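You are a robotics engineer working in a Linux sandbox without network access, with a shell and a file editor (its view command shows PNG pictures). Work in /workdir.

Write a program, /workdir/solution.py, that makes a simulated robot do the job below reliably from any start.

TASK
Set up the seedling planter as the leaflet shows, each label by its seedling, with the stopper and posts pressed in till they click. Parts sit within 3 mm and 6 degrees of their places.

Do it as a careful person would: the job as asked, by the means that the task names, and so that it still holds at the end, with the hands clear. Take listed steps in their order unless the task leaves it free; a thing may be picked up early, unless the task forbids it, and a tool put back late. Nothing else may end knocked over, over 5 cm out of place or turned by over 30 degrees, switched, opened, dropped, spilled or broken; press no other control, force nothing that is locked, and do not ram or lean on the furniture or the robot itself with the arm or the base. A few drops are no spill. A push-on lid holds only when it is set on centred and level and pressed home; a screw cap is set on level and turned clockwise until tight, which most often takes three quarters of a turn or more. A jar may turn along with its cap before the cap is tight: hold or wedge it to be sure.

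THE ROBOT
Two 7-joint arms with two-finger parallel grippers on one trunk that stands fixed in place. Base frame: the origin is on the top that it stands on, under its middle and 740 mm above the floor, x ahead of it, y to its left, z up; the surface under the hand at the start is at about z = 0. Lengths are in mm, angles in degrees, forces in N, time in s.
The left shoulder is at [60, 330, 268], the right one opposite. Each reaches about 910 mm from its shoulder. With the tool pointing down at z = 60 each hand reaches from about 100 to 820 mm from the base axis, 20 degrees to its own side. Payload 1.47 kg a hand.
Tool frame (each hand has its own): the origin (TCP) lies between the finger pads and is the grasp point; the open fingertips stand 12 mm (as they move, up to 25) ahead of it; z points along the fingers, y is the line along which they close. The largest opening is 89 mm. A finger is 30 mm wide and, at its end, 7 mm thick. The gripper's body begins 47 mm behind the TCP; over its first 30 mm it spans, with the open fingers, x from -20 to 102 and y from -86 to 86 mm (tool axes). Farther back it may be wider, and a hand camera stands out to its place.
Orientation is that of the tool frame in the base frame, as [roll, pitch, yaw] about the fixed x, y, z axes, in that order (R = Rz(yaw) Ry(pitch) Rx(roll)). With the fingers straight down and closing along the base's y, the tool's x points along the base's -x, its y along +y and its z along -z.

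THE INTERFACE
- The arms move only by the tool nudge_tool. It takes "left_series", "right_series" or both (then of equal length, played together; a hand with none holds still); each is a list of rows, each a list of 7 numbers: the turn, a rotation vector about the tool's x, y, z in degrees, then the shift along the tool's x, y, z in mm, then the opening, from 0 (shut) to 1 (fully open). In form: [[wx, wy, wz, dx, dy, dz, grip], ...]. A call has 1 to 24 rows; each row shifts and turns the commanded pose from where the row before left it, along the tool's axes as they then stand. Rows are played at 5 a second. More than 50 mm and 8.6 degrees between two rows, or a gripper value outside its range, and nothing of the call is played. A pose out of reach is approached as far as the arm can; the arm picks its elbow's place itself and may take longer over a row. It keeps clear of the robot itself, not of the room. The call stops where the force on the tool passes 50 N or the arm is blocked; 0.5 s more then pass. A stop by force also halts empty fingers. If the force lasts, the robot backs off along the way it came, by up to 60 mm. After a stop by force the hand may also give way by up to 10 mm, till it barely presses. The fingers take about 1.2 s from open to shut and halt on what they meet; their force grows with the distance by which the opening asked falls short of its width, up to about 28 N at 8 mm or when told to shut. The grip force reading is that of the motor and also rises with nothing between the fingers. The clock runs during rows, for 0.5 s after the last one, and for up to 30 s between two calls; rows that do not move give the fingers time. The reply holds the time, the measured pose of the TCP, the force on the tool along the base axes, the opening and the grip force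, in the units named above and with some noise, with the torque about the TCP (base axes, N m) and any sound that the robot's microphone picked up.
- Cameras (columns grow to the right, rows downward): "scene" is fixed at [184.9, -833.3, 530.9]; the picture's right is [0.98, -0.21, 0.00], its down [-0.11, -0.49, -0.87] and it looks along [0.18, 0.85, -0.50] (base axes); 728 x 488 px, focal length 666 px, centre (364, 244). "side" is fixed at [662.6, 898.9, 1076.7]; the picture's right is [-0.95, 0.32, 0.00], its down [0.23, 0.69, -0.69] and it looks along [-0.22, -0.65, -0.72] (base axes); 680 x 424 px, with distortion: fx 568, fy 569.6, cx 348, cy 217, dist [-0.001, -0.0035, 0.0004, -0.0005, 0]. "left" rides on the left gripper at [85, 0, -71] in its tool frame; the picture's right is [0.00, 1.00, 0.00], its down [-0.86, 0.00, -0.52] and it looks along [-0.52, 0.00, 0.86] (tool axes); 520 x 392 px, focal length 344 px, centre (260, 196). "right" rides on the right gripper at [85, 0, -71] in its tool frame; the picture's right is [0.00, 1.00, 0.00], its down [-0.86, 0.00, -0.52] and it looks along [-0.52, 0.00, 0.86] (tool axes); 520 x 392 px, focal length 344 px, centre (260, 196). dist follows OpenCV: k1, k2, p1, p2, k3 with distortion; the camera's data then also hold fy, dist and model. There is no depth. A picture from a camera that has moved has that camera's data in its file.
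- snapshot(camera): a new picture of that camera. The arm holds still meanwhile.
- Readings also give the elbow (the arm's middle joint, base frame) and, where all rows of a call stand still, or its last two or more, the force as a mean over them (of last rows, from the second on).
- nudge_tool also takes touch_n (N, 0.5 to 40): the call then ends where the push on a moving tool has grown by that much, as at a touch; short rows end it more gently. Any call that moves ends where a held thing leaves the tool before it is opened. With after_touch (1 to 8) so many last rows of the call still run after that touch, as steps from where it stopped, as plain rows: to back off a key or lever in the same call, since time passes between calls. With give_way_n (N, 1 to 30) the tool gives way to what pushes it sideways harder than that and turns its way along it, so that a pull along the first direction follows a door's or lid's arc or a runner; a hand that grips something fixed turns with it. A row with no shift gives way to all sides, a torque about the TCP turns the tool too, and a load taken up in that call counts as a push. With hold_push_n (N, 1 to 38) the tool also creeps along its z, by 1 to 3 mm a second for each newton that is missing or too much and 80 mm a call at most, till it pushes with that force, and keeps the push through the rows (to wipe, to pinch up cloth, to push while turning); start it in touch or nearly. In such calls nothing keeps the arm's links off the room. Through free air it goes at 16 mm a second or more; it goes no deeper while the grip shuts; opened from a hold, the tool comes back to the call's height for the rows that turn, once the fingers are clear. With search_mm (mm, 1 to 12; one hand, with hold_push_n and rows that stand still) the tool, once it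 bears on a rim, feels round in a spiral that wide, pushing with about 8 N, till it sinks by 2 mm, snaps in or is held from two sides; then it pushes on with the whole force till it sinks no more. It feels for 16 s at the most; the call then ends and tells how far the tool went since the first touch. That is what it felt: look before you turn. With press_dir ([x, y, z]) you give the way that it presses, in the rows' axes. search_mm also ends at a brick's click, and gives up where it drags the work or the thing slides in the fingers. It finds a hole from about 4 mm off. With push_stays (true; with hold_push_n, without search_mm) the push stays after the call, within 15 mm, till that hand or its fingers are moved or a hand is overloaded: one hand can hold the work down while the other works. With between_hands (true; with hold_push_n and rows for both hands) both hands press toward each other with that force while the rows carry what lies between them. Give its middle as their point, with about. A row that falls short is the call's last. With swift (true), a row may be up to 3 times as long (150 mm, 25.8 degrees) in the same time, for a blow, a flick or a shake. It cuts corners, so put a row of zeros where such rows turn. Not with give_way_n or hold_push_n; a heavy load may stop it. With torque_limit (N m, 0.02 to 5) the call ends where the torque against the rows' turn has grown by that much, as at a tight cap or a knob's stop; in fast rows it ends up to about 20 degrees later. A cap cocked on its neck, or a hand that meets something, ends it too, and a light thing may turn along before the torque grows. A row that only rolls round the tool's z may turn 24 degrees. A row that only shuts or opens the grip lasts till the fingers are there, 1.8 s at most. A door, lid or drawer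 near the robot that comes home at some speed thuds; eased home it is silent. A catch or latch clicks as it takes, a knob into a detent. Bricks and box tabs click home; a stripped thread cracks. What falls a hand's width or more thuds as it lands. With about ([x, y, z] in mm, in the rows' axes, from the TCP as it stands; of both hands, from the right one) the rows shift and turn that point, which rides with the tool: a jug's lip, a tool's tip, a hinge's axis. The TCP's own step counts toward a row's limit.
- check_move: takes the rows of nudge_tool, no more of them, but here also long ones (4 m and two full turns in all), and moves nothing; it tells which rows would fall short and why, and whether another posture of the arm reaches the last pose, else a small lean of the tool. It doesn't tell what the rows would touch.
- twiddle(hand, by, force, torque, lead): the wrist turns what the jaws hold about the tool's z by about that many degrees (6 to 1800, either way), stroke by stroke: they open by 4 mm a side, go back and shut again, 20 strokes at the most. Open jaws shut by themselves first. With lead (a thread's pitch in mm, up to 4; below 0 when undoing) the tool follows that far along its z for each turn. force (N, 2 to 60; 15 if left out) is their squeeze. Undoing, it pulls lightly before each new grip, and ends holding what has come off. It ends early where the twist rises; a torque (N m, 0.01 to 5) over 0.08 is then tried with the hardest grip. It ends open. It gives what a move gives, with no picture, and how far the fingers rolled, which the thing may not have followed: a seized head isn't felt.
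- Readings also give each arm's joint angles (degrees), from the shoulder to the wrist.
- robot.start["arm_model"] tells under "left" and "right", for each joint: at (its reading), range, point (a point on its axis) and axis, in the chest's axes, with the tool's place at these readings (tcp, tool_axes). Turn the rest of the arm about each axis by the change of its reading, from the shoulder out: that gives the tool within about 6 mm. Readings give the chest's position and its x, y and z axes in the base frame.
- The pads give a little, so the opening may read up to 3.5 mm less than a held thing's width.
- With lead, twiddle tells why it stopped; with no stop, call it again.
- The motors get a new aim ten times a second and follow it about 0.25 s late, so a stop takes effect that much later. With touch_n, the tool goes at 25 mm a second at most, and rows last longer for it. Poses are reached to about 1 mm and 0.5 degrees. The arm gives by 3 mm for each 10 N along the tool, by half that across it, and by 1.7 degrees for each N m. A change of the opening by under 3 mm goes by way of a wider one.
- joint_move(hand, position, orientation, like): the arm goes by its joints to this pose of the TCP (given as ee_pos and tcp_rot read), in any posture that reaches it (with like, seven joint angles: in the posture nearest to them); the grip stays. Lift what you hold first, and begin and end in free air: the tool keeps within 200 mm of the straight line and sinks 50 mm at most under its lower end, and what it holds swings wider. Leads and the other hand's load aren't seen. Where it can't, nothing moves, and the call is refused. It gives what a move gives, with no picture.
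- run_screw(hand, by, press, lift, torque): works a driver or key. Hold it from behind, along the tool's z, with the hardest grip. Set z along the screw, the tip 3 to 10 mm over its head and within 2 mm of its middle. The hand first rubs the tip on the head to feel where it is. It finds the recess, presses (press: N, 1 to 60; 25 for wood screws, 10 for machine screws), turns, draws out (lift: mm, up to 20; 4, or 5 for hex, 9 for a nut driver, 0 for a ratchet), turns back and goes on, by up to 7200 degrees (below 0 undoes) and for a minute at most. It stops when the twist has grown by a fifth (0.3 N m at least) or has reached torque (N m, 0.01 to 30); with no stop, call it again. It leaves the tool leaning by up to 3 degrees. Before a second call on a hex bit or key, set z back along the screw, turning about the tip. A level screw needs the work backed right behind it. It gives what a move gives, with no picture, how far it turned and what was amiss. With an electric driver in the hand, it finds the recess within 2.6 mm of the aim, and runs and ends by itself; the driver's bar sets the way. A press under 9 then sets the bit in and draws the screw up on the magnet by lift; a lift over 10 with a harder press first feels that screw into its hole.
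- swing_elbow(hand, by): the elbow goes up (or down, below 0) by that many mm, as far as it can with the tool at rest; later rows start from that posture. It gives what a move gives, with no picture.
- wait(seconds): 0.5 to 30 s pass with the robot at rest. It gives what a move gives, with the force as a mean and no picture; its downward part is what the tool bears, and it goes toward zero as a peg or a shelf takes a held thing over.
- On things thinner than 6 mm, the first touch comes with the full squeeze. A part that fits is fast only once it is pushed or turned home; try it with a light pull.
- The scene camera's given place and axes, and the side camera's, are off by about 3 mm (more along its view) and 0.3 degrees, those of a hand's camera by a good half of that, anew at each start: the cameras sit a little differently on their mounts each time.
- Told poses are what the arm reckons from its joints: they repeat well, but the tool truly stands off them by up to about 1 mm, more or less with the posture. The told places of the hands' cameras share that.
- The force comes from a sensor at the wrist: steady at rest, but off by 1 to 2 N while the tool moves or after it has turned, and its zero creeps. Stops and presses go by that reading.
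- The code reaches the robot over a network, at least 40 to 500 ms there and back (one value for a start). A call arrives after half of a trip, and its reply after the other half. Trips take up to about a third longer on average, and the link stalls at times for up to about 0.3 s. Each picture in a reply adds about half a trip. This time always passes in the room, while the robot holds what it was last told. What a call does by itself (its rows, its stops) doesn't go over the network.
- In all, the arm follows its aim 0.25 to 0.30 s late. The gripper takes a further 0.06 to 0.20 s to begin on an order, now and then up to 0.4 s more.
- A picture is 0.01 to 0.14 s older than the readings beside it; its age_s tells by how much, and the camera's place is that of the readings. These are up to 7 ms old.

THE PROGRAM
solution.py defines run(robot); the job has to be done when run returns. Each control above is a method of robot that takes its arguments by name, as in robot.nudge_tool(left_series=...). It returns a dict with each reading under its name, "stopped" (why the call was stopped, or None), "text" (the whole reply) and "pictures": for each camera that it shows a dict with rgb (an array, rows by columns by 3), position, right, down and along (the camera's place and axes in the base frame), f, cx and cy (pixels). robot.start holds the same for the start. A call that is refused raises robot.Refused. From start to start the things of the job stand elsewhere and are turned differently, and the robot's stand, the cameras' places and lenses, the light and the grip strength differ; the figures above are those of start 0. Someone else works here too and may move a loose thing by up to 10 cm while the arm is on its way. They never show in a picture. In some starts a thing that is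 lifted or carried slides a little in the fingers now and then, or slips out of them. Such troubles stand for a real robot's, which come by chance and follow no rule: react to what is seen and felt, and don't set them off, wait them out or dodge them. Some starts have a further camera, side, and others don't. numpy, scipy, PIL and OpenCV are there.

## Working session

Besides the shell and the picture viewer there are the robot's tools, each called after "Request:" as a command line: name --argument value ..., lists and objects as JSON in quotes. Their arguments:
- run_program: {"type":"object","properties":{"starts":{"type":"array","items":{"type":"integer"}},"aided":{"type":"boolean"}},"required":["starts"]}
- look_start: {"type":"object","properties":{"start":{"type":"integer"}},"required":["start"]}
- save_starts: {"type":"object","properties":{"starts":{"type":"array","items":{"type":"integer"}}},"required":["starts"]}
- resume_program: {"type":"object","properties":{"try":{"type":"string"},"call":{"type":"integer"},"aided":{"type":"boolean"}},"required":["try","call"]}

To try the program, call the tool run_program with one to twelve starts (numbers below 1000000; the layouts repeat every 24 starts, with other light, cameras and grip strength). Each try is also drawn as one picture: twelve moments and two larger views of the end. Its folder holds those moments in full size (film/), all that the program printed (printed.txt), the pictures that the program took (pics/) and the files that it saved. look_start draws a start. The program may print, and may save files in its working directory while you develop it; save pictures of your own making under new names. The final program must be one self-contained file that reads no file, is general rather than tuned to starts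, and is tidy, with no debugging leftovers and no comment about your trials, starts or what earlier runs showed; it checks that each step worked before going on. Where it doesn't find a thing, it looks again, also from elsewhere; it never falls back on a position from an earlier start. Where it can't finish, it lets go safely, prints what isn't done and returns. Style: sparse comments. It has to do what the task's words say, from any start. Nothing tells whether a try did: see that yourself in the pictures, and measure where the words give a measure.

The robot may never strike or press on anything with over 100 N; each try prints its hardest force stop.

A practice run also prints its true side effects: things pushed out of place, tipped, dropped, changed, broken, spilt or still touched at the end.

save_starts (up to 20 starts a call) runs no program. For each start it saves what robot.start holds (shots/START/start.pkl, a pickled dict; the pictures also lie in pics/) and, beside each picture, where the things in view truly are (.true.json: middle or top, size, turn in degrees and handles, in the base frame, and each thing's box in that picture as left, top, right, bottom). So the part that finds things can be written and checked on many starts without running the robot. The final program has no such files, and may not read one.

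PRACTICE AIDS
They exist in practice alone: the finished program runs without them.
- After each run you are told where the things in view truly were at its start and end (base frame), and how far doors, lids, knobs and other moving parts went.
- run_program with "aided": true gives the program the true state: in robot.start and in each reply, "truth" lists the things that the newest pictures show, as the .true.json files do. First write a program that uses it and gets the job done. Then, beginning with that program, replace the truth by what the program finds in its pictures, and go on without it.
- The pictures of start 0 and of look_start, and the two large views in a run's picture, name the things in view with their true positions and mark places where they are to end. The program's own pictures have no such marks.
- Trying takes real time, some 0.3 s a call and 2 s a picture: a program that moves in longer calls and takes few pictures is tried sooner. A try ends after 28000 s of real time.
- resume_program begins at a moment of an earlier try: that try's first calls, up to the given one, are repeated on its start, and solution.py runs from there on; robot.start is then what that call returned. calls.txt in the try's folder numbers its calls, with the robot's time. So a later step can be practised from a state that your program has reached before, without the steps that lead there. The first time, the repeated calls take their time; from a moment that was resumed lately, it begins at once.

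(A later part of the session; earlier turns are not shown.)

```bash
cd /workdir; cat > tab.py <<'E'
import json,glob,pickle,numpy as np
def truth(s):
    out={}
    for f in sorted(glob.glob(f'shots/{s}/pics/*.true.json')):
        for t in json.load(open(f))['things']:
            out[(t['name'],tuple(t['centre']))]=t
    return list(out.values())
if __name__=='__main__':
  for s in range(24):
    T=sorted(truth(s),key=lambda t:t['name'].split()[-1]+t['name'])
    d=pickle.load(open(f'shots/{s}/start.pkl','rb'))
    print(s,'side' in d['pictures'],' '.join(f"{t['name'].split()[0][:2]+t['name'].split()[-1][:3].upper()}({t['centre'][0]:.0f},{t['centre'][1]:.0f}"+(f",{t['yaw']:.0f}" if t['size'][0]!=t['size'][1] else '')+")" for t in T))
E
python3 tab.py
```

```text
0 True grBAR(191,53,-94) neCUP(485,48) neCUP(198,-191) neCUP(531,-228) plDEC(492,318,-2) baLAB(435,-376,-90) raLAB(436,-216,-90) sqLAB(435,-296,-90) leLEA(689,-20,-87) laPOS(358,447) laPOS(423,454) baSEE(276,-304) raSEE(362,-389) sqSEE(266,-215) fiSTO(254,402) plTRO(345,38,-95)
1 True grBAR(177,74,-92) neCUP(462,-43) neCUP(459,53) neCUP(151,-187) plDEC(260,404,-1) laHOL(506,-214,-61) baLAB(545,-284,-61) raLAB(468,-144,-61) sqLAB(506,-214,-61) laPOS(395,525) laPOS(458,508) baSEE(362,-228) raSEE(390,-303) sqSEE(235,-168) fiSTO(238,537) plTRO(335,97,-93)
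2 True grBAR(230,83,-88) neCUP(506,116) neCUP(99,123) neCUP(34,-173) plDEC(371,366,-2) laHOL(505,-227,-99) baLAB(493,-306,-99) raLAB(518,-148,-99) sqLAB(505,-227,-99) laPOS(298,467) laPOS(363,466) baSEE(358,-236) raSEE(346,-338) sqSEE(362,-126) fiSTO(153,478) plTRO(370,109,-87)
3 True grBAR(206,294,-87) neCUP(288,86) neCUP(76,155) neCUP(256,-47) plDEC(441,587,-2) laHOL(490,-48,-82) baLAB(501,-127,-82) raLAB(479,31,-82) sqLAB(490,-48,-82) laPOS(411,708) laPOS(475,721) baSEE(376,-60) raSEE(166,-135) sqSEE(355,63) fiSTO(201,705) plTRO(338,313,-85)
4 True grBAR(162,34,100) neCUP(477,-50) neCUP(540,-292) neCUP(90,-216) plDEC(425,341,2) laHOL(454,-207,-93) baLAB(450,-287,-93) raLAB(458,-127,-93) sqLAB(454,-207,-93) laPOS(349,498) laPOS(411,515) baSEE(268,-102) raSEE(367,-216) sqSEE(348,-132) fiSTO(188,497) plTRO(362,98,-90)
5 True grBAR(145,-27,97) neCUP(395,-540) neCUP(31,-209) neCUP(192,-467) plDEC(364,235,-1) laHOL(498,-387,-100) baLAB(483,-465,-100) raLAB(512,-308,-100) sqLAB(498,-387,-100) laPOS(375,343) laPOS(440,349) baSEE(391,-260) raSEE(345,-444) sqSEE(323,-324) fiSTO(200,402) plTRO(357,-31,-58)
6 True grBAR(223,108,-96) neCUP(119,151) neCUP(180,-271) neCUP(74,-86) plDEC(303,373,-1) laHOL(475,-258,-92) baLAB(471,-338,-92) raLAB(478,-178,-92) sqLAB(475,-258,-92) laPOS(233,477) laPOS(298,476) baSEE(258,-225) raSEE(291,-284) sqSEE(240,-123) fiSTO(310,557) plTRO(380,100,-77)
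7 True grBAR(148,98,-110) neCUP(70,-141) neCUP(552,-379) neCUP(295,-367) plDEC(383,375,0) laHOL(459,-210,-96) baLAB(451,-290,-96) raLAB(467,-131,-96) sqLAB(459,-210,-96) laPOS(432,489) laPOS(496,477) baSEE(229,-240) raSEE(304,-203) sqSEE(300,-112) fiSTO(283,548) plTRO(409,111,59)
8 True grBAR(97,-11,-85) neCUP(266,-442) neCUP(562,-253) neCUP(167,-357) plDEC(344,269,8) laHOL(434,-355,-106) baLAB(412,-432,-106) raLAB(456,-278,-106) sqLAB(434,-355,-106) laPOS(315,395) laPOS(380,392) baSEE(336,-275) raSEE(433,-514) sqSEE(232,-250) fiSTO(293,475) plTRO(348,-3,-104)
9 True grBAR(189,-146,86) neCUP(400,-617) neCUP(181,-464) neCUP(584,-423) plDEC(380,173,0) laHOL(438,-420,-90) baLAB(438,-500,-90) raLAB(438,-340,-90) sqLAB(438,-420,-90) laPOS(355,304) laPOS(419,293) baSEE(492,-332) raSEE(379,-382) sqSEE(271,-324) fiSTO(191,295) plTRO(417,-90,-95)
10 True grBAR(210,70,-87) neCUP(114,0) neCUP(586,-144) neCUP(206,-170) plDEC(486,59,94) laHOL(438,-220,-90) baLAB(438,-300,-90) raLAB(438,-140,-90) sqLAB(438,-220,-90) laPOS(202,455) laPOS(265,443) baSEE(276,-237) raSEE(274,-378) sqSEE(355,-183) fiSTO(300,535) plTRO(329,104,91)
11 True grBAR(183,-33,-104) neCUP(616,-304) neCUP(177,-381) neCUP(211,-515) plDEC(339,244,-1) laHOL(405,-360,-86) baLAB(410,-440,-86) raLAB(400,-280,-86) sqLAB(405,-360,-86) laPOS(380,418) laPOS(445,413) baSEE(251,-282) raSEE(156,-251) sqSEE(320,-245) fiSTO(177,330) plTRO(405,-2,94)
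12 True grBAR(198,212,-101) neCUP(81,69) neCUP(80,-132) neCUP(216,-113) plDEC(461,467,-5) laHOL(429,-112,-100) baLAB(415,-190,-100) raLAB(444,-33,-100) sqLAB(429,-112,-100) laPOS(414,626) laPOS(476,606) baSEE(357,-118) raSEE(327,-276) sqSEE(303,-53) fiSTO(214,610) plTRO(340,196,-86)
13 True grBAR(145,77,-71) neCUP(329,-311) neCUP(169,-228) neCUP(242,-378) plDEC(428,275,-2) baLAB(461,-387,-95) raLAB(476,-227,-95) sqLAB(468,-307,-95) leLEA(643,-118,-97) laPOS(439,422) laPOS(503,413) baSEE(169,-315) raSEE(345,-412) sqSEE(254,-287) fiSTO(263,456) plTRO(410,13,100)
14 True grBAR(243,-149,-90) neCUP(144,-114) neCUP(460,-231) neCUP(174,-428) plDEC(395,166,4) laHOL(443,-460,-96) baLAB(434,-540,-96) raLAB(452,-380,-96) sqLAB(443,-460,-96) laPOS(387,295) laPOS(450,280) baSEE(338,-399) raSEE(296,-504) sqSEE(331,-311) fiSTO(387,377) plTRO(344,-97,-90)
15 True grBAR(229,209,-90) neCUP(339,-209) neCUP(104,51) neCUP(73,-179) plDEC(277,487,180) laHOL(479,-134,-72) baLAB(505,-210,-72) raLAB(454,-58,-72) sqLAB(479,-134,-72) laPOS(325,589) laPOS(390,592) baSEE(343,-123) raSEE(275,-95) sqSEE(356,-65) fiSTO(298,659) plTRO(378,189,-78)
16 True grBAR(217,232,93) neCUP(258,-86) neCUP(165,-75) neCUP(86,105) plDEC(493,280,-92) laHOL(528,-24,-104) baLAB(508,-102,-104) raLAB(547,53,-104) sqLAB(528,-24,-104) laPOS(301,464) laPOS(365,454) baSEE(343,-149) raSEE(419,-218) sqSEE(443,-81) fiSTO(288,639) plTRO(332,203,-92)
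17 True grBAR(262,173,-88) neCUP(58,98) neCUP(530,-197) neCUP(136,-90) plDEC(448,485,-6) laHOL(430,-120,-94) baLAB(424,-200,-94) raLAB(435,-40,-94) sqLAB(430,-120,-94) laPOS(401,624) laPOS(466,633) baSEE(365,-109) raSEE(247,-216) sqSEE(278,-82) fiSTO(216,559) plTRO(380,184,-87)
18 True grBAR(234,-18,115) neCUP(565,-377) neCUP(263,-254) neCUP(517,-208) plDEC(320,247,4) baLAB(418,-434,-88) raLAB(412,-274,-88) sqLAB(415,-354,-88) leLEA(695,12,-85) laPOS(362,401) laPOS(427,400) baSEE(255,-390) raSEE(236,-483) sqSEE(353,-315) fiSTO(202,398) plTRO(406,-16,-89)
19 True grBAR(165,-155,-83) neCUP(102,-453) neCUP(97,-592) neCUP(357,-557) plDEC(258,135,179) baLAB(445,-536,-92) raLAB(449,-376,-92) sqLAB(447,-456,-92) leLEA(593,-90,-100) laPOS(267,234) laPOS(332,233) baSEE(200,-462) raSEE(254,-563) sqSEE(323,-375) fiSTO(256,318) plTRO(311,-156,-84)
20 True grBAR(66,574,59) neCUP(141,126) neCUP(334,-275) neCUP(169,-184) plDEC(465,428,86) laHOL(457,20,-110) baLAB(429,-55,-110) raLAB(484,95,-110) sqLAB(457,20,-110) laPOS(299,639) laPOS(364,641) baSEE(345,-85) raSEE(256,-91) sqSEE(355,37) fiSTO(242,713) plTRO(292,279,-85)
21 True grBAR(174,49,91) neCUP(416,-230) neCUP(61,-132) neCUP(121,-484) plDEC(438,25,89) baLAB(415,-512,-107) raLAB(462,-359,-107) sqLAB(438,-436,-107) leLEA(635,-227,-83) laPOS(319,272) laPOS(374,238) baSEE(162,-260) raSEE(232,-469) sqSEE(162,-189) fiSTO(175,331) plTRO(290,-67,96)
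22 True grBAR(219,-150,87) neCUP(358,-626) neCUP(247,-442) neCUP(133,-483) plDEC(329,194,0) baLAB(433,-520,-96) raLAB(451,-361,-96) sqLAB(442,-441,-96) leLEA(628,-185,-100) laPOS(359,332) laPOS(424,329) baSEE(303,-313) raSEE(364,-458) sqSEE(333,-384) fiSTO(185,328) plTRO(352,-95,-83)
23 True grBAR(454,-108,-102) neCUP(104,-496) neCUP(338,-103) neCUP(523,-437) plDEC(401,173,1) baLAB(428,-491,-91) raLAB(433,-331,-91) sqLAB(431,-411,-91) leLEA(666,-163,-90) laPOS(373,311) laPOS(438,318) baSEE(283,-417) raSEE(465,-596) sqSEE(346,-395) fiSTO(210,279) plTRO(191,-90,-78)
```

```bash
cd /workdir; python3 -c "
from tab import *
for t in truth(1): print(t)
import pickle,cv2,numpy as np
ims=[]
for s in range(12,24):
    d=pickle.load(open(f'shots/{s}/start.pkl','rb'))
    p=d['pictures']
    ims.append(cv2.resize(p['scene']['rgb'][:,:,::-1],(728,488)))
    print(s,d['left_ee_pos'],d['right_ee_pos'],d['left_joint angles'],d['right_joint angles'])
for k in range(2):
    cv2.imwrite(f'v/scenes{k}.png',np.vstack([np.hstack(ims[6*k+2*i:6*k+2*i+2]) for i in range(3)]))
"
```

```text
{'name': 'planter trough', 'centre': [335.0, 97.0, 38.0], 'size': [344.0, 116.0, 76.0], 'yaw': -93.0, 'tilt': 0, 'foot_top_z': [0.0, 76.0], 'box': [262, 148, 406, 289]}
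{'name': 'planter deck', 'centre': [260.0, 404.0, 11.0], 'size': [282.0, 100.0, 22.0], 'yaw': -1.0, 'tilt': 0, 'foot_top_z': [0.0, 22.0], 'box': [171, 129, 279, 214]}
{'name': 'net cup', 'centre': [462.0, -43.0, 26.0], 'size': [53.0, 53.0, 52.0], 'yaw': 104.0, 'tilt': 0, 'foot_top_z': [0.0, 52.0], 'box': [404, 205, 429, 234]}
{'name': 'basil seedling', 'centre': [362.0, -228.0, 44.0], 'size': [32.0, 32.0, 87.0], 'yaw': 126.0, 'tilt': 0, 'foot_top_z': [0.0, 87.0], 'box': [445, 285, 467, 317]}
{'name': 'basil label', 'centre': [545.0, -284.0, 26.0], 'size': [40.0, 4.0, 37.0], 'yaw': -61.0, 'tilt': 0, 'foot_top_z': [7.0, 44.0], 'box': [518, 257, 541, 268]}
{'name': 'net cup', 'centre': [459.0, 53.0, 26.0], 'size': [53.0, 53.0, 52.0], 'yaw': -58.0, 'tilt': 0, 'foot_top_z': [0.0, 52.0], 'box': [372, 182, 395, 211]}
{'name': 'radish seedling', 'centre': [390.0, -303.0, 44.0], 'size': [32.0, 32.0, 87.0], 'yaw': 160.0, 'tilt': 0, 'foot_top_z': [0.0, 87.0], 'box': [483, 302, 508, 332]}
{'name': 'radish label', 'centre': [468.0, -144.0, 26.0], 'size': [40.0, 4.0, 37.0], 'yaw': -61.0, 'tilt': 0, 'foot_top_z': [7.0, 44.0], 'box': [444, 239, 465, 251]}
{'name': 'net cup', 'centre': [151.0, -187.0, 26.0], 'size': [53.0, 53.0, 52.0], 'yaw': 167.0, 'tilt': 0, 'foot_top_z': [0.0, 52.0], 'box': [353, 345, 382, 380]}
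{'name': 'squash seedling', 'centre': [235.0, -168.0, 44.0], 'size': [32.0, 32.0, 87.0], 'yaw': -125.0, 'tilt': 0, 'foot_top_z': [0.0, 87.0], 'box': [381, 307, 399, 339]}
{'name': 'squash label', 'centre': [506.0, -214.0, 26.0], 'size': [40.0, 4.0, 37.0], 'yaw': -61.0, 'tilt': 0, 'foot_top_z': [7.0, 44.0], 'box': [481, 249, 503, 260]}
{'name': 'grow light bar', 'centre': [177.0, 74.0, 10.0], 'size': [344.0, 44.0, 19.0], 'yaw': -92.0, 'tilt': 0, 'foot_top_z': [0.0, 19.0], 'box': [231, 218, 346, 335]}
{'name': 'filler stopper', 'centre': [238.0, 537.0, 12.0], 'size': [26.0, 26.0, 23.0], 'yaw': 47.0, 'tilt': 0, 'foot_top_z': [0.0, 23.0], 'box': [177, 138, 188, 150]}
{'name': 'lamp post', 'centre': [395.0, 525.0, 95.0], 'size': [16.0, 16.0, 174.0], 'yaw': -106.0, 'tilt': 0, 'foot_top_z': [8.0, 182.0], 'box': [220, 61, 237, 115]}
{'name': 'lamp post', 'centre': [458.0, 508.0, 95.0], 'size': [16.0, 16.0, 174.0], 'yaw': -106.0, 'tilt': 0, 'foot_top_z': [8.0, 182.0], 'box': [245, 53, 260, 107]}
{'name': 'label holder', 'centre': [506.0, -214.0, 9.0], 'size': [220.0, 40.0, 18.0], 'yaw': -61.0, 'tilt': 0, 'foot_top_z': [0.0, 18.0], 'box': [437, 239, 543, 281]}
12 [382.6, 260.6, 294.1] [388.3, -51.3, 283.0] [68.3, -42.3, -41.2, 131.8, -26.5, 83.4, -141.2] [36.3, -9.2, 3.8, 117.8, 0.6, 71.4, -140.3]
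13 [516.0, 18.1, 297.7] [386.7, -254.2, 325.4] [13.4, 16.4, 25.0, 86.4, -6.7, 79.1, -141.6] [73.5, -42.6, -41.8, 125.8, -26.8, 88.6, -139.2]
14 [385.8, -69.2, 316.8] [394.7, -443.5, 352.7] [45.3, 7.0, 5.8, 94.0, -0.6, 78.9, -128.9] [-62.1, -29.8, 32.2, 119.3, 15.4, 86.7, 145.6]
15 [384.2, 412.4, 371.7] [319.1, -25.3, 367.0] [-55.6, -32.4, 28.9, 118.4, 15.0, 90.6, 149.6] [43.3, -14.8, 5.4, 109.5, 1.3, 85.2, -131.7]
16 [376.1, 269.5, 360.0] [462.1, -21.6, 312.5] [38.7, -32.3, -19.7, 122.7, -10.3, 88.1, -157.8] [28.8, 5.4, 9.2, 96.6, -0.9, 77.9, -141.9]
17 [446.0, 409.9, 333.3] [451.8, -100.4, 263.3] [-50.4, -20.0, 32.1, 116.3, 10.7, 81.1, 158.5] [30.3, -4.2, 0.1, 115.8, 0.0, 68.4, -149.7]
18 [462.7, 5.1, 311.5] [337.3, -316.7, 346.9] [27.9, 7.7, 11.9, 94.1, -1.6, 78.4, -139.9] [65.0, -54.6, -35.0, 128.9, -28.3, 99.0, -142.0]
19 [462.4, -15.7, 270.2] [68.7, -730.5, 299.4] [30.3, 10.6, 11.4, 97.1, -2.2, 72.4, -137.8] [-88.5, -15.2, -0.2, 121.0, -0.1, 74.2, 91.2]
20 [353.8, 545.2, 371.9] [385.6, 67.9, 335.0] [-38.8, -21.4, 2.0, 114.5, 0.8, 86.9, 143.0] [47.8, 7.1, 3.1, 90.8, -0.4, 82.1, -129.0]
21 [388.6, -47.8, 305.9] [549.8, -329.9, 305.9] [44.5, 4.2, 4.7, 99.2, -0.3, 76.6, -130.7] [106.5, -42.7, -79.0, 99.0, -41.6, 90.7, -149.4]
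22 [462.6, 0.6, 274.9] [340.3, -411.1, 341.3] [24.2, 8.7, 16.3, 99.0, -2.5, 72.8, -138.9] [-52.4, -41.2, 24.0, 129.8, 15.6, 89.0, 145.8]
23 [385.6, -69.5, 320.3] [351.1, -472.3, 372.5] [46.8, 7.2, 4.4, 93.1, -0.6, 79.7, -128.6] [-56.6, -32.0, 21.3, 120.0, 11.1, 90.1, 141.6]
```

View /workdir/v/scenes0.png

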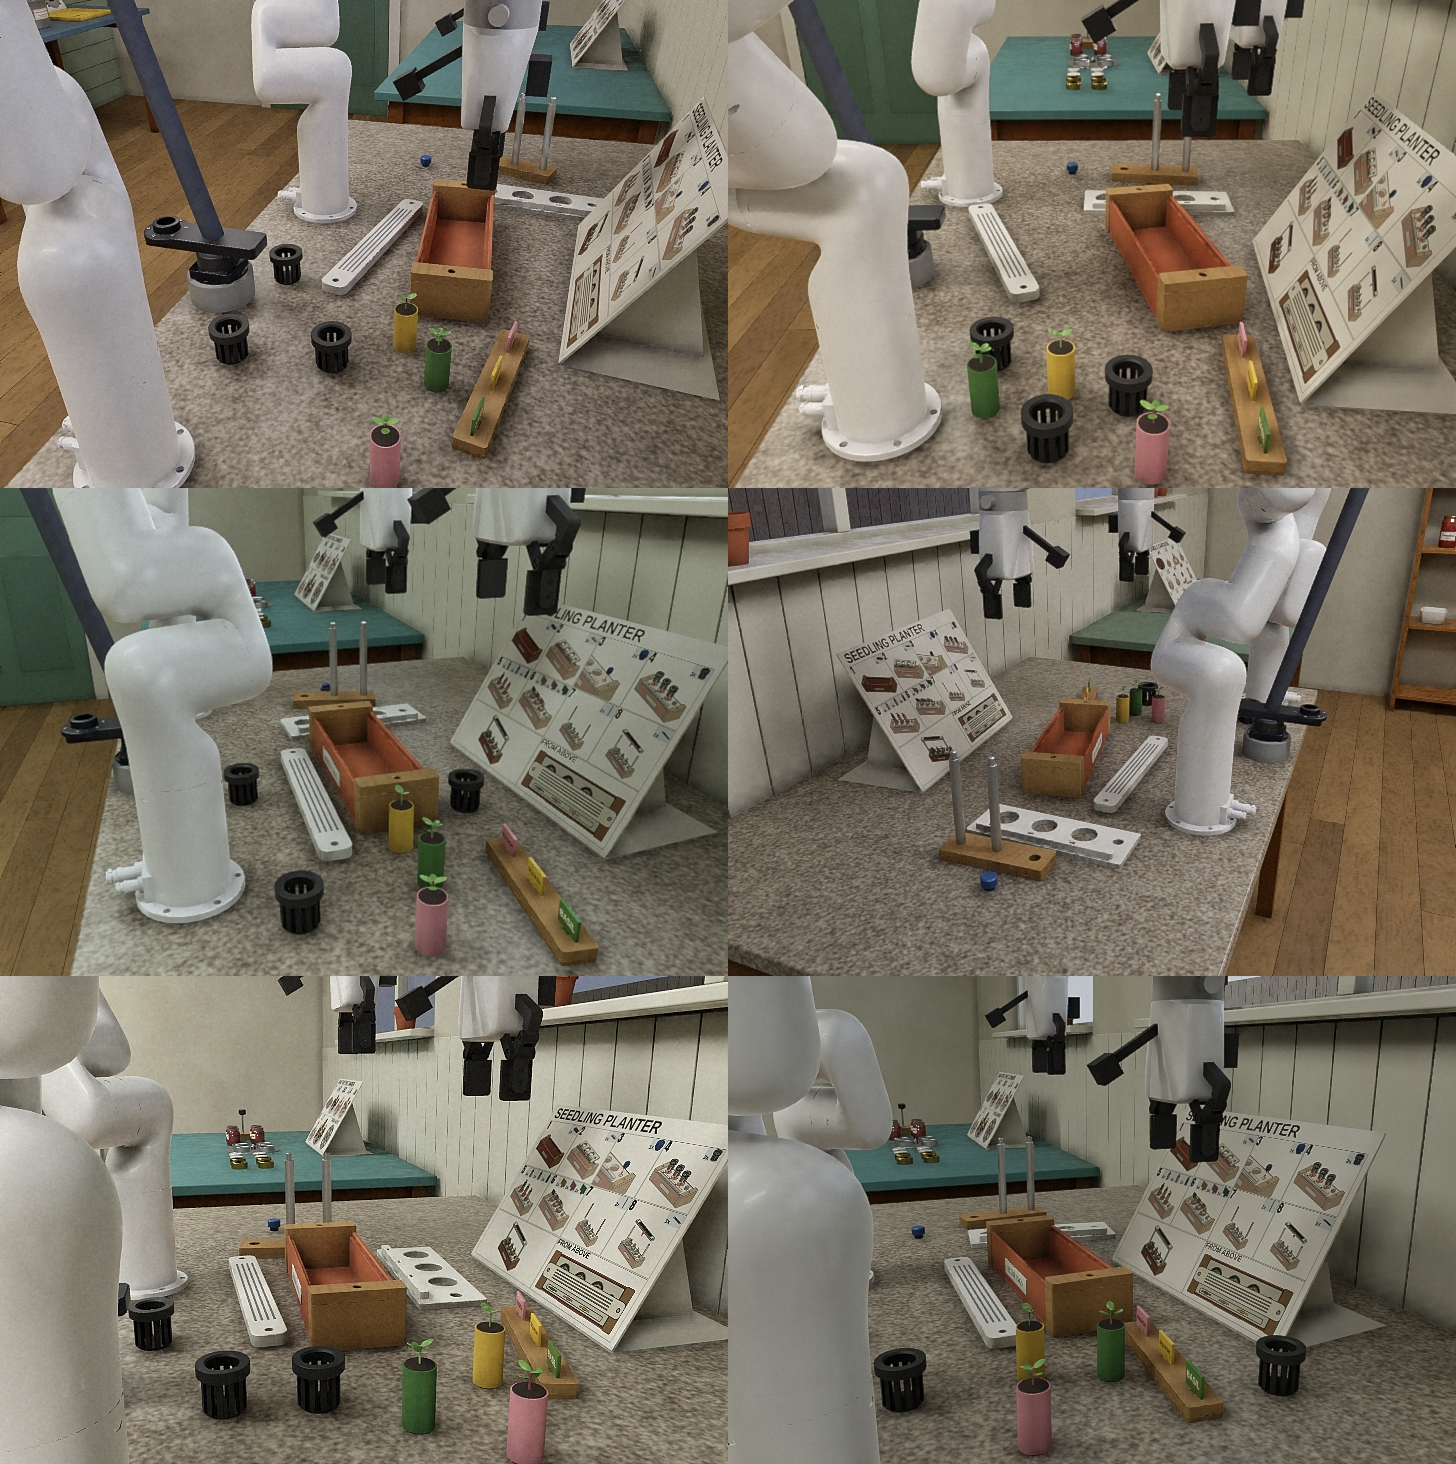

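View /workdir/v/scenes1.png

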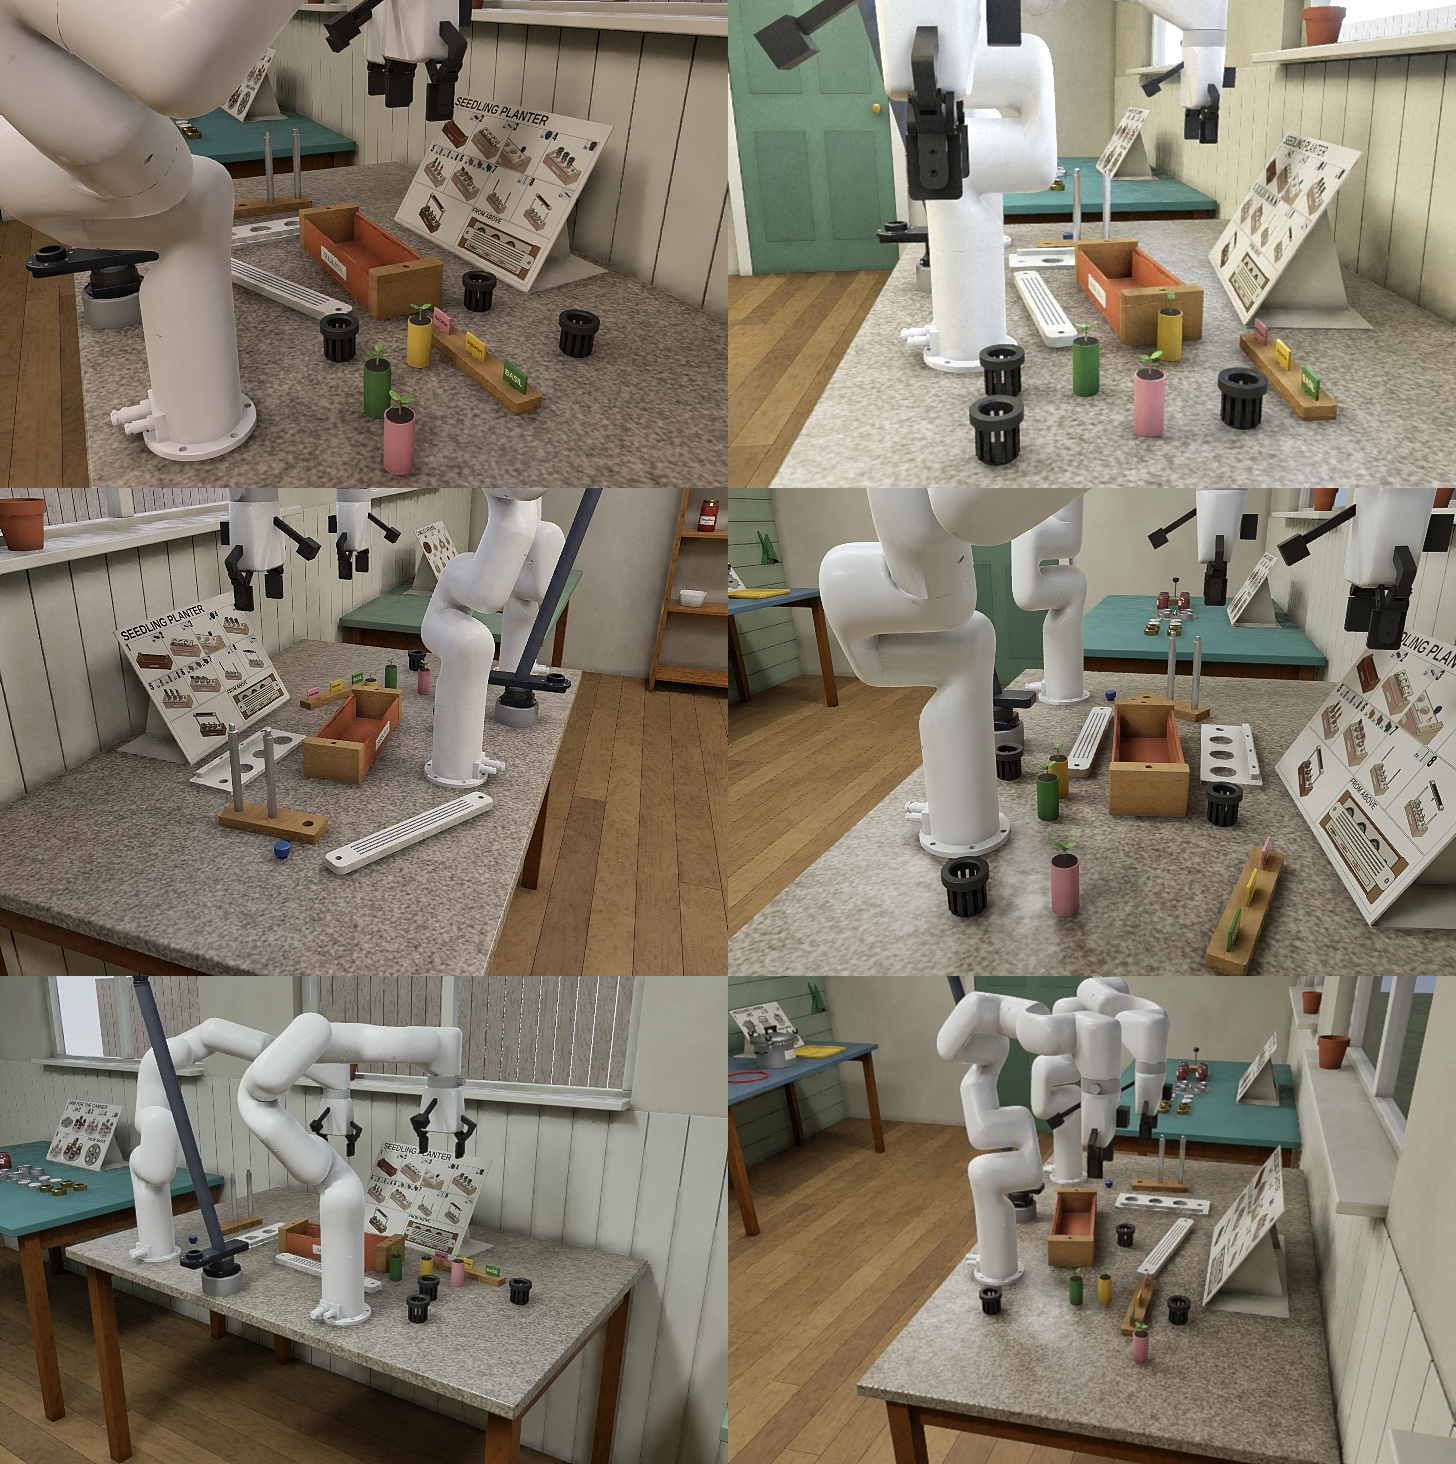

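```bash
cd /workdir; cat > explore_base.py <<'E'
import numpy as np, cv2, pickle, time, os
from scipy.spatial.transform import Rotation as Rot
def Rz(a): return Rot.from_euler('z',a,degrees=True).as_matrix()
def Ry(a): return Rot.from_euler('y',a,degrees=True).as_matrix()
def down(yaw,pitch=0):
    return Rz(yaw)@np.diag([1.,-1,-1])@Ry(pitch)
CAM=np.array([85.,0,-71]); LOOK=np.array([-0.517,0,0.856])
class B:
    def __init__(s,robot):
        s.r=robot; s.last=robot.start; s.g={h:robot.start[h+'_opening']/88.7 for h in('left','right')}; s.n=0
        s.g={h:min(1,s.g[h]) for h in s.g}
    def pose(s,h):
        return np.array(s.last[h+'_ee_pos']),Rot.from_euler('xyz',s.last[h+'_tcp_rot'],degrees=True).as_matrix()
    def rows(s,h,p,R,step=45,g=None):
        p0,R0=s.pose(h); R=R0 if R is None else R
        w=Rot.from_matrix(R0.T@R).as_rotvec(degrees=True); d=np.array(p)-p0
        n=int(max(1,np.ceil(np.linalg.norm(d)/step),np.ceil(np.linalg.norm(w)/8)))
        out=[];Rc=R0
        if g is not None: s.g[h]=g
        for i in range(n):
            out.append([*map(float,w/n),*map(float,Rc.T@d/n),float(s.g[h])]); Rc=Rc@Rot.from_rotvec(w/n,degrees=True).as_matrix()
        return out
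    def move(s,h,p,R=None,step=45,g=None,**kw):
        rows=s.rows(h,p,R,step,g)
        for i in range(0,len(rows),24):
            s.last=s.r.nudge_tool(**{h+'_series':rows[i:i+24]},**kw)
            if s.last['stopped']: break
        s.rep(h,'move',p)
    def rep(s,h,tag,p=None):
        L=s.last
        print(tag,h,'t',L['clock'],None if p is None else np.round(p,1),L[h+'_ee_pos'],L[h+'_tcp_rot'],'F',L[h+'_wrist_force'],'T',L[h+'_wrist_torque'],'o',L[h+'_opening'],L[h+'_grasp_force'],'q',L[h+'_joint angles'],L['stopped'],list(L.get('pictures',{})))
        extra=[l for l in L['text'].split('\n') if not l.startswith(('left_','right_','chest','clock'))]
        if extra: print('   ',extra)
    def jm(s,h,p,R,**kw):
        try:
            s.last=s.r.joint_move(hand=h,position=[float(x) for x in p],orientation=[float(x) for x in Rot.from_matrix(R).as_euler('xyz',degrees=True)],**kw)
            s.rep(h,'jm',p)
        except s.r.Refused as e: print('refused',e)
    def grip(s,h,g,n=1):
        s.g[h]=g
        s.last=s.r.nudge_tool(**{h+'_series':[[0,0,0,0,0,0,g]]*n}); s.rep(h,'grip')
    def snap(s,c,tag):
        r=s.r.snapshot(camera=c); s.n+=1
        pickle.dump(dict(r),open(f'{tag}.pkl','wb'))
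        cv2.imwrite(f'my_{tag}.png',r['pictures'][c]['rgb'][:,:,::-1])
        return r
    def view(s,target,dist,R):
        return np.array(target)-R@(CAM+LOOK*dist)
E
cat explore_base.py > solution.py; cat >> solution.py <<'E'
def run(robot):
    b=B(robot)
    print(os.getcwd(),[a for a in dir(robot) if not a.startswith('_')])
    t=time.time()
    b.move('left',[400,250,380],down(180))
    print(time.time()-t, b.last['text'])
    R=down(180,-24)
    b.move('right',b.view([689,-20,190],400,R),R); r=b.snap('right','leaf0'); print(r['text'], r.keys())
    for i,(y,x,z) in enumerate([(-120,745,255),(80,735,255),(80,685,170),(-120,695,170),(-120,640,85),(80,630,85)]):
        b.move('right',b.view([x,y,z],215,R),R); b.snap('right',f'leaf{i+1}')
    b.move('right',[400,-150,300],down(180))
    R=down(180,31.1)
    b.move('right',b.view([365,38,70],290,R),R); b.snap('right','trough0')
    b.snap('scene','scene1')
    R=down(180,0)
    b.move('right',b.view([365,-50,70],220,R),R); b.snap('right','trough1')
    b.move('right',[400,-200,300],down(180))
    b.move('right',b.view([455,-270,26],220,R),R); b.snap('right','label0')
    b.move('right',[400,-200,350],down(180))
    b.jm('right',[400,-250,350],down(0)); b.snap('right','r0'); b.snap('scene','scene2'); b.snap('side','side2')
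    b.jm('left',[480,300,350],down(-90)); b.snap('left','l0')
    R=down(-90,31.1)
    b.move('left',b.view([492,338,10],260,R),R); b.snap('left','deck0')
    R=down(-90,0)
    b.move('left',[390,440,300],R); b.snap('left','post0')
    b.move('left',[254,402,300],R); 
    b.move('left',[254,402,120],R); b.snap('left','stop0'); b.snap('scene','scene3')
    b.move('left',[254,402,300],R); 
    print(robot.check_move(left_series=[[0,0,170,0,0,0,1],[0,0,170,0,0,0,1]]))
E
```

```text
(no output)
```

Request:
run_program --starts '[0]' --aided true

```text
start 0: the program ran to its end; ended at 54 s after 41 calls; force stops 0; side effects: none; picture: runs/003_start0/film.png
truly, at the start (base frame, mm): planter trough middle [345.0, 38.0, 38.0], turned -95.0 degrees; planter deck middle [492.0, 318.0, 11.0], turned -2.0 degrees; net cup middle [485.0, 48.0, 26.0], turned 75.0 degrees; basil seedling middle [276.0, -304.0, 44.0], turned 119.0 degrees; basil label middle [435.0, -376.0, 26.0], turned -90.0 degrees; net cup middle [198.0, -191.0, 26.0], turned 169.0 degrees; radish seedling middle [362.0, -389.0, 44.0], turned -13.0 degrees; radish label middle [436.0, -216.0, 26.0], turned -90.0 degrees; net cup middle [531.0, -228.0, 26.0], turned 79.0 degrees; squash seedling middle [266.0, -215.0, 44.0], turned -92.0 degrees; squash label middle [435.0, -296.0, 26.0], turned -90.0 degrees; grow light bar middle [191.0, 53.0, 10.0], turned -94.0 degrees; filler stopper middle [254.0, 402.0, 12.0], turned -116.0 degrees; lamp post middle [358.0, 447.0, 95.0], turned -84.0 degrees; lamp post middle [423.0, 454.0, 95.0], turned -84.0 degrees; leaflet middle [689.0, -20.0, 133.0], turned -87.0 degrees
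truly, at the end (base frame, mm): planter trough middle [345.0, 38.0, 38.0], turned -95.0 degrees; planter deck middle [492.0, 318.0, 11.0], turned -2.0 degrees; net cup middle [485.0, 48.0, 26.0], turned 75.0 degrees; basil seedling middle [276.0, -304.0, 44.0], turned 119.0 degrees; basil label middle [435.0, -376.0, 26.0], turned -90.0 degrees; net cup middle [198.0, -191.0, 26.0], turned 169.0 degrees; radish seedling middle [362.0, -389.0, 44.0], turned -13.0 degrees; radish label middle [436.0, -216.0, 26.0], turned -90.0 degrees; net cup middle [531.0, -228.0, 26.0], turned 79.0 degrees; squash seedling middle [266.0, -215.0, 44.0], turned -92.0 degrees; squash label middle [435.0, -296.0, 26.0], turned -90.0 degrees; grow light bar middle [191.0, 53.0, 10.0], turned -94.0 degrees; filler stopper middle [254.0, 402.0, 12.0], turned -116.0 degrees; lamp post middle [358.0, 447.0, 95.0], turned -84.0 degrees; lamp post middle [423.0, 454.0, 95.0], turned -84.0 degrees; post holder middle [358.0, 447.0, 10.0], turned -84.0 degrees
s body; short by 0.0 mm and 156.0 degrees; another posture of the arm reaches the last pose)", 'left hand would fall short': "row 2 (row 2: the arm would meet the robot's body; short by 0.0 mm and 156.0 degrees; another posture of the arm reaches the last pose)", 'truth': [{'name': 'planter trough', 'centre': [345.0, 38.0, 38.0], 'size': [344.0, 116.0, 76.0], 'yaw': -95.0, 'tilt': 0, 'foot_top_z': [0.0, 76.0]}, {'name': 'planter deck', 'centre': [492.0, 318.0, 11.0], 'size': [282.0, 100.0, 22.0], 'yaw': -2.0, 'tilt': 0, 'foot_top_z': [0.0, 22.0]}, {'name': 'net cup', 'centre': [485.0, 48.0, 26.0], 'size': [53.0, 53.0, 52.0], 'yaw': 75.0, 'tilt': 0, 'foot_top_z': [0.0, 52.0]}, {'name': 'basil seedling', 'centre': [276.0, -304.0, 44.0], 'size':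 [32.0, 32.0, 87.0], 'yaw': 119.0, 'tilt': 0, 'foot_top_z': [0.0, 87.0]}, {'name': 'basil label', 'centre': [435.0, -376.0, 26.0], 'size': [40.0, 4.0, 37.0], 'yaw': -90.0, 'tilt': 0, 'foot_top_z': [7.0, 44.0]}, {'name': 'net cup', 'centre': [198.0, -191.0, 26.0], 'size': [53.0, 53.0, 52.0], 'yaw': 169.0, 'tilt': 0, 'foot_top_z': [0.0, 52.0]}, {'name': 'radish seedling', 'centre': [362.0, -389.0, 44.0], 'size': [32.0, 32.0, 87.0], 'yaw': -13.0, 'tilt': 0, 'foot_top_z': [0.0, 87.0]}, {'name': 'radish label', 'centre': [436.0, -216.0, 26.0], 'size': [40.0, 4.0, 37.0], 'yaw': -90.0, 'tilt': 0, 'foot_top_z': [7.0, 44.0]}, {'name': 'net cup', 'centre': [531.0, -228.0, 26.0], 'size': [53.0, 53.0, 52.0], 'yaw': 79.0, 'tilt': 0, 'foot_top_z': [0.0, 52.0]}, {'name': 'squash seedling', 'centre': [266.0, -215.0, 44.0], 'size': [32.0, 32.0, 87.0], 'yaw': -92.0, 'tilt': 0, 'foot_top_z': [0.0, 87.0]}, {'name': 'squash label', 'centre': [435.0, -296.0, 26.0], 'size': [40.0, 4.0, 37.0], 'yaw': -90.0, 'tilt': 0, 'foot_top_z': [7.0, 44.0]}, {'name': 'grow light bar', 'centre': [191.0, 53.0, 10.0], 'size': [344.0, 44.0, 19.0], 'yaw': -94.0, 'tilt': 0, 'foot_top_z': [0.0, 19.0]}, {'name': 'filler stopper', 'centre': [254.0, 402.0, 12.0], 'size': [26.0, 26.0, 23.0], 'yaw': -116.0, 'tilt': 0, 'foot_top_z': [0.0, 23.0]}, {'name': 'lamp post', 'centre': [358.0, 447.0, 95.0], 'size': [16.0, 16.0, 174.0], 'yaw': -84.0, 'tilt': 0, 'foot_top_z': [8.0, 182.0]}, {'name': 'lamp post', 'centre': [423.0, 454.0, 95.0], 'size': [16.0, 16.0, 174.0], 'yaw': -84.0, 'tilt': 0, 'foot_top_z': [8.0, 182.0]}, {'name': 'post holder', 'centre': [358.0, 447.0, 10.0], 'size': [60.0, 180.0, 20.0], 'yaw': -84.0, 'tilt': 0, 'foot_top_z': [0.0, 20.0]}], 'pictures': {}}
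```

```bash
cd /workdir; ls runs/003_start0 runs/003_start0/*/ | head -90 | tr '\n' ' '; cut -c1-420 runs/003_start0/printed.txt | head -70
```

```text
runs/003_start0: calls.txt deck0.pkl film film.png l0.pkl label0.pkl leaf0.pkl leaf1.pkl leaf2.pkl leaf3.pkl leaf4.pkl leaf5.pkl leaf6.pkl my_deck0.png my_l0.png my_label0.png my_leaf0.png my_leaf1.png my_leaf2.png my_leaf3.png my_leaf4.png my_leaf5.png my_leaf6.png my_post0.png my_r0.png my_scene1.png my_scene2.png my_scene3.png my_side2.png my_stop0.png my_trough0.png my_trough1.png pics post0.pkl printed.txt r0.pkl scene1.pkl scene2.pkl scene3.pkl side2.pkl solution.py stop0.pkl trough0.pkl trough1.pkl  runs/003_start0/film/: 00_0s.png 01_6s.png 02_12s.png 03_19s.png 04_24s.png 05_25s.png 06_38s.png 07_39s.png 08_44s.png 09_51s.png 10_52s.png 11_54s.png  runs/003_start0/pics/: 000_left.json 000_left.png 000_right.json 000_right.png 000_scene.json 000_scene.png 000_side.json 000_side.png 003_right.json 003_right.png 006_right.json 006_right.png 008_right.json 008_right.png 011_right.json 011_right.png 013_right.json 013_right.png 015_right.json 015_right.png 018_right.json 018_right.png 022_right.json 022_right.png 023_scene.json 023_scene.png 025_right.json 025_right.png 029_right.json /workdir/runs/003_start0 ['Refused', 'start']
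move left t 1.6 [400 250 380] [399.6, 250.3, 379.6] [-179.8, 0.1, -180.0] F [0.0, 0.0, 0.1] T [0.02, 0.0, -0.01] o 88.7 0.0 q [21.8, -24.4, -6.6, 115.5, -2.5, 88.5, -164.1] None []
    ["left joints allow a turn about the tool's z of: [10.0, -360.0]"]
1.5789594650268555 clock: 1.6
left_ee_pos: [399.6, 250.3, 379.6]
left_tcp_rot: [-179.8, 0.1, -180.0]
left_wrist_force: [0.0, 0.0, 0.1]
left_wrist_torque: [0.02, 0.0, -0.01]
left_opening: 88.7
left_grasp_force: 0.0
left_joint angles: [21.8, -24.4, -6.6, 115.5, -2.5, 88.5, -164.1]
left_elbow: [-6.0, 363.1, 555.8]
right_ee_pos: [325.4, -219.5, 370.2]
right_tcp_rot: [179.9, 0.0, -180.0]
right_wrist_force: [0.2, 0.3, 0.2]
right_wrist_torque: [-0.04, 0.03, 0.01]
right_opening: 88.7
right_grasp_force: 0.0
right_joint angles: [62.0, -41.6, -24.4, 124.8, -15.9, 93.9, -137.9]
right_elbow: [4.9, -479.9, 519.1]
left joints allow a turn about the tool's z of: [10.0, -360.0]
chest position: [0.1, -0.2, 267.9]
chest axes: [[1.0, 0.0001, 0.0], [-0.0001, 1.0, 0.0], [0.0, 0.0, 1.0]]
move right t 3.6 [467.3 -20.  388.4] [467.7, -19.6, 388.6] [-179.9, 23.9, 179.8] F [1.3, 1.0, 0.9] T [-0.12, 0.24, -0.05] o 88.7 0.1 q [65.8, -7.8, -20.0, 105.2, -21.5, 66.5, -128.3] None []
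    ["right joints allow a turn about the tool's z of: [300.0, -50.0]"]
taken dict_keys(['stopped', 'text', 'taken', 'truth', 'pictures'])
move right t 6.2 [ 675.1 -120.   347.6] [675.2, -119.6, 347.3] [179.8, 24.1, -179.7] F [0.6, 1.0, 0.4] T [-0.15, 0.16, -0.05] o 88.7 0.0 q [48.4, 19.1, -33.2, 84.5, 3.7, 56.2, -162.9] None []
    ["right joints allow a turn about the tool's z of: [360.0, -10.0]"]
move right t 9.3 [665.1  80.  347.6] [665.7, 79.7, 348.3] [-179.8, 24.0, 179.8] F [1.1, 1.0, 0.7] T [-0.13, 0.21, -0.06] o 88.7 0.1 q [47.7, 47.7, -24.7, 37.0, 4.8, 77.6, -146.2] None []
    ["right joints allow a turn about the tool's z of: [330.0, -30.0]"]
move right t 12.1 [615.1  80.  262.6] [615.3, 80.8, 262.8] [179.7, 24.0, -179.9] F [1.2, 1.1, 0.7] T [-0.14, 0.21, -0.06] o 88.7 0.0 q [62.0, 32.3, -29.5, 78.6, 0.8, 53.3, -141.5] None []
    ["right joints allow a turn about the tool's z of: [340.0, -40.0]"]
move right t 14.4 [ 625.1 -120.   262.6] [624.8, -119.9, 263.3] [-179.8, 24.1, -179.6] F [1.0, 1.3, 0.9] T [-0.16, 0.21, -0.07] o 88.7 0.1 q [55.8, 11.1, -35.1, 108.0, -4.1, 40.5, -155.3] None []
    ["right joints allow a turn about the tool's z of: [360.0, -20.0]"]
move right t 16.3 [ 570.1 -120.   177.6] [570.0, -120.2, 177.3] [-179.8, 24.2, -180.0] F [1.2, 1.0, 0.5] T [-0.14, 0.23, -0.06] o 88.7 0.1 q [58.5, 7.9, -34.7, 126.2, -12.9, 25.8, -144.5] None []
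    ["right joints allow a turn about the tool's z of: [360.0, -30.0]"]
move right t 18.6 [560.1  80.  177.6] [561.8, 79.6, 178.2] [-179.9, 24.0, 179.7] F [1.1, 0.9, 0.9] T [-0.12, 0.23, -0.03] o 88.7 0.0 q [69.0, 28.6, -30.2, 98.3, -4.2, 39.1, -132.8] None []
    ["right joints allow a turn about the tool's z of: [340.0, -50.0]"]
move right t 21.3 [ 400 -150  300] [399.2, -150.3, 299.9] [179.3, 0.0, -179.8] F [0.0, -0.2, 0.3] T [0.02, 0.03, 0.01] o 88.7 0.0 q [66.5, -22.9, -32.7, 123.8, -12.0, 75.6, -141.4] None []
    ["right joints allow a turn about the tool's z of: [330.0, -80.0]"]
move right t 24.0 [401.   38.  255.3] [402.5, 36.9, 254.1] [-179.4, -31.3, 179.4] F [-1.3, -1.6, -0.7] T [0.18, -0.13, -0.13] o 88.7 0.1 q [60.0, 29.7, -31.5, 76.9, 30.1, 105.3, -150.6] None []
    ["right joints allow a turn about the tool's z of: [340.0, -30.0]"]
move right t 26.5 [336.3 -50.  187.3] [336.0, -50.4, 187.4] [179.9, -0.3, -179.8] F [0.2, -0.4, 0.1] T [0.06, 0.04, 0.0] o 88.7 0.1 q [79.1, -14.0, -32.5, 136.3, -8.7, 56.0, -127.9] None []
    ["right joints allow a turn about the tool's z of: [310.0, -50.0]"]
move right t 29.6 [ 400 -200  300] [399.1, -197.8, 299.9] [-180.0, 0.4, -179.9] F [0.2, 0.0, 0.0] T [0.0, 0.03, 0.0] o 88.7 0.1 q [67.6, -29.8, -36.9, 126.8, -18.0, 78.0, -141.9] None []
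    ["right joints allow a turn about the tool's z of: [340.0, -90.0]"]
move right t 31.4 [ 426.3 -270.   143.3] [425.5, -271.3, 142.6] [-179.9, -0.1, 179.8] F [-0.3, -0.2, 0.2] T [0.04, -0.02, 0.01] o 88.7 0.1 q [66.9, -21.5, -56.7, 143.8, -23.4, 50.9, -152.3] None []
    ["right joints allow a turn about the tool's z of: [340.0, -50.0]"]
move right t 34.6 [ 400 -200  350] [400.3, -200.2, 350.4] [-179.9, -0.1, 179.8] F [0.1, -0.2, 0.1] T [0.03, 0.02, 0.0] o 88.7 0.1 q [68.6, -28.8, -36.0, 117.8, -16.5, 86.5, -142.6] None []
    ["right joints allow a turn about the tool's z of: [340.0, -90.0]"]
jm right t 38.2 [ 400 -250  350] [400.9, -250.1, 350.4] [-179.7, 0.1, -0.2] F [-1.7, -2.2, -2.0] T [0.28, -0.25, -0.04] o 88.7 0.0 q [-55.3, -42.4, 45.4, 118.8, 29.0, 93.6, -16.5] None []
jm left t 42.1 [480 300 350] [479.9, 300.2, 349.9] [-179.9, 0.1, -89.9] F [0.4, -0.5, -1.0] T [0.06, 0.07, -0.01] o 88.7 0.1 q [-15.0, -11.7, 17.0, 108.8, 3.3, 82.4, -88.7] None []
move left t 44.5 [492.  374.  165.3] [492.1, 373.3, 165.6] [179.9, -31.3, -90.0] F [1.1, 0.0, -0.3] T [0.0, 0.15, -0.08] o 88.7 0.1 q [-21.1, 5.4, 1.5, 123.5, 32.1, 66.4, -126.8] None []
    ["left joints allow a turn about the tool's z of: [50.0, -300.0]"]
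move left t 46.8 [390 440 300] [389.1, 440.0, 299.8] [-179.7, 0.1, -89.9] F [0.9, -0.4, -1.1] T [0.07, 0.13, 0.0] o 88.7 0.1 q [-25.4, -26.2, 5.6, 130.1, 2.6, 75.7, -110.9] None []
    ["left joints allow a turn about the tool's z of: [70.0, -360.0]"]
move left t 49.0 [254 402 300] [254.4, 402.0, 300.3] [179.9, -0.2, -90.1] F [1.1, -0.1, -1.3] T [0.02, 0.16, -0.01] o 88.7 0.1 q [-24.9, -55.6, 2.7, 146.7, 2.3, 89.1, -113.5] None []
    ["left joints allow a turn about the tool's z of: [180.0, -360.0]"]
move left t 50.9 [254 402 120] [252.9, 402.3, 120.3] [179.8, 0.0, -90.0] F [0.8, -0.3, -0.9] T [0.05, 0.11, 0.01] o 88.7 0.2 q [-23.4, -51.9, 3.6, 175.1, 3.3, 57.1, -113.0] None []
    ["left joints allow a turn about the tool's z of: [120.0, -210.0]"]
move left t 53.4 [254 402 300] [254.4, 401.6, 299.4] [-180.0, 0.1, -90.1] F [1.0, -0.1, -1.2] T [0.01, 0.14, -0.01] o 88.7 0.1 q [-24.9, -55.9, 2.9, 147.1, 2.3, 88.8, -113.4] None []
    ["left joints allow a turn about the tool's z of: [180.0, -360.0]"]
{'stopped': None, 'text': "left hand would fall short: row 2 (row 2: the arm would meet the robot's body; short by 0.0 mm and 156.0 degrees; another posture of the arm reaches the last pose)", 'left hand would fall short': "row 2 (row 2: the arm would meet the robot's body; short by 0.0 mm and 156.0 degrees; another posture of the arm reaches the last pose)", 'truth': [{'name': 'planter trough', 'centre': [345.0, 38.
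```

```bash
cd /workdir; cat > mont.py <<'E'
import sys,cv2,numpy as np
def mont(files,out,cols=2,scale=1.0,rot=False):
    ims=[cv2.imread(f) if isinstance(f,str) else f for f in files]
    if rot: ims=[i[::-1,::-1] for i in ims]
    ims=[cv2.resize(i,None,fx=scale,fy=scale,interpolation=cv2.INTER_CUBIC if scale>1 else cv2.INTER_AREA) for i in ims]
    H=max(i.shape[0] for i in ims);W=max(i.shape[1] for i in ims)
    rows=-(-len(ims)//cols);o=np.zeros((rows*H,cols*W,3),np.uint8)
    for k,i in enumerate(ims): o[k//cols*H:k//cols*H+i.shape[0],k%cols*W:k%cols*W+i.shape[1]]=i
    cv2.imwrite(out,o)
if __name__=='__main__':
    mont(sys.argv[4:],'v/a.png',int(sys.argv[1]),float(sys.argv[2]),sys.argv[3]=='1')
E
python3 mont.py 2 1.6 1 runs/003_start0/my_leaf{2,1,3,4,6,5}.png
```

```text
(no output)
```

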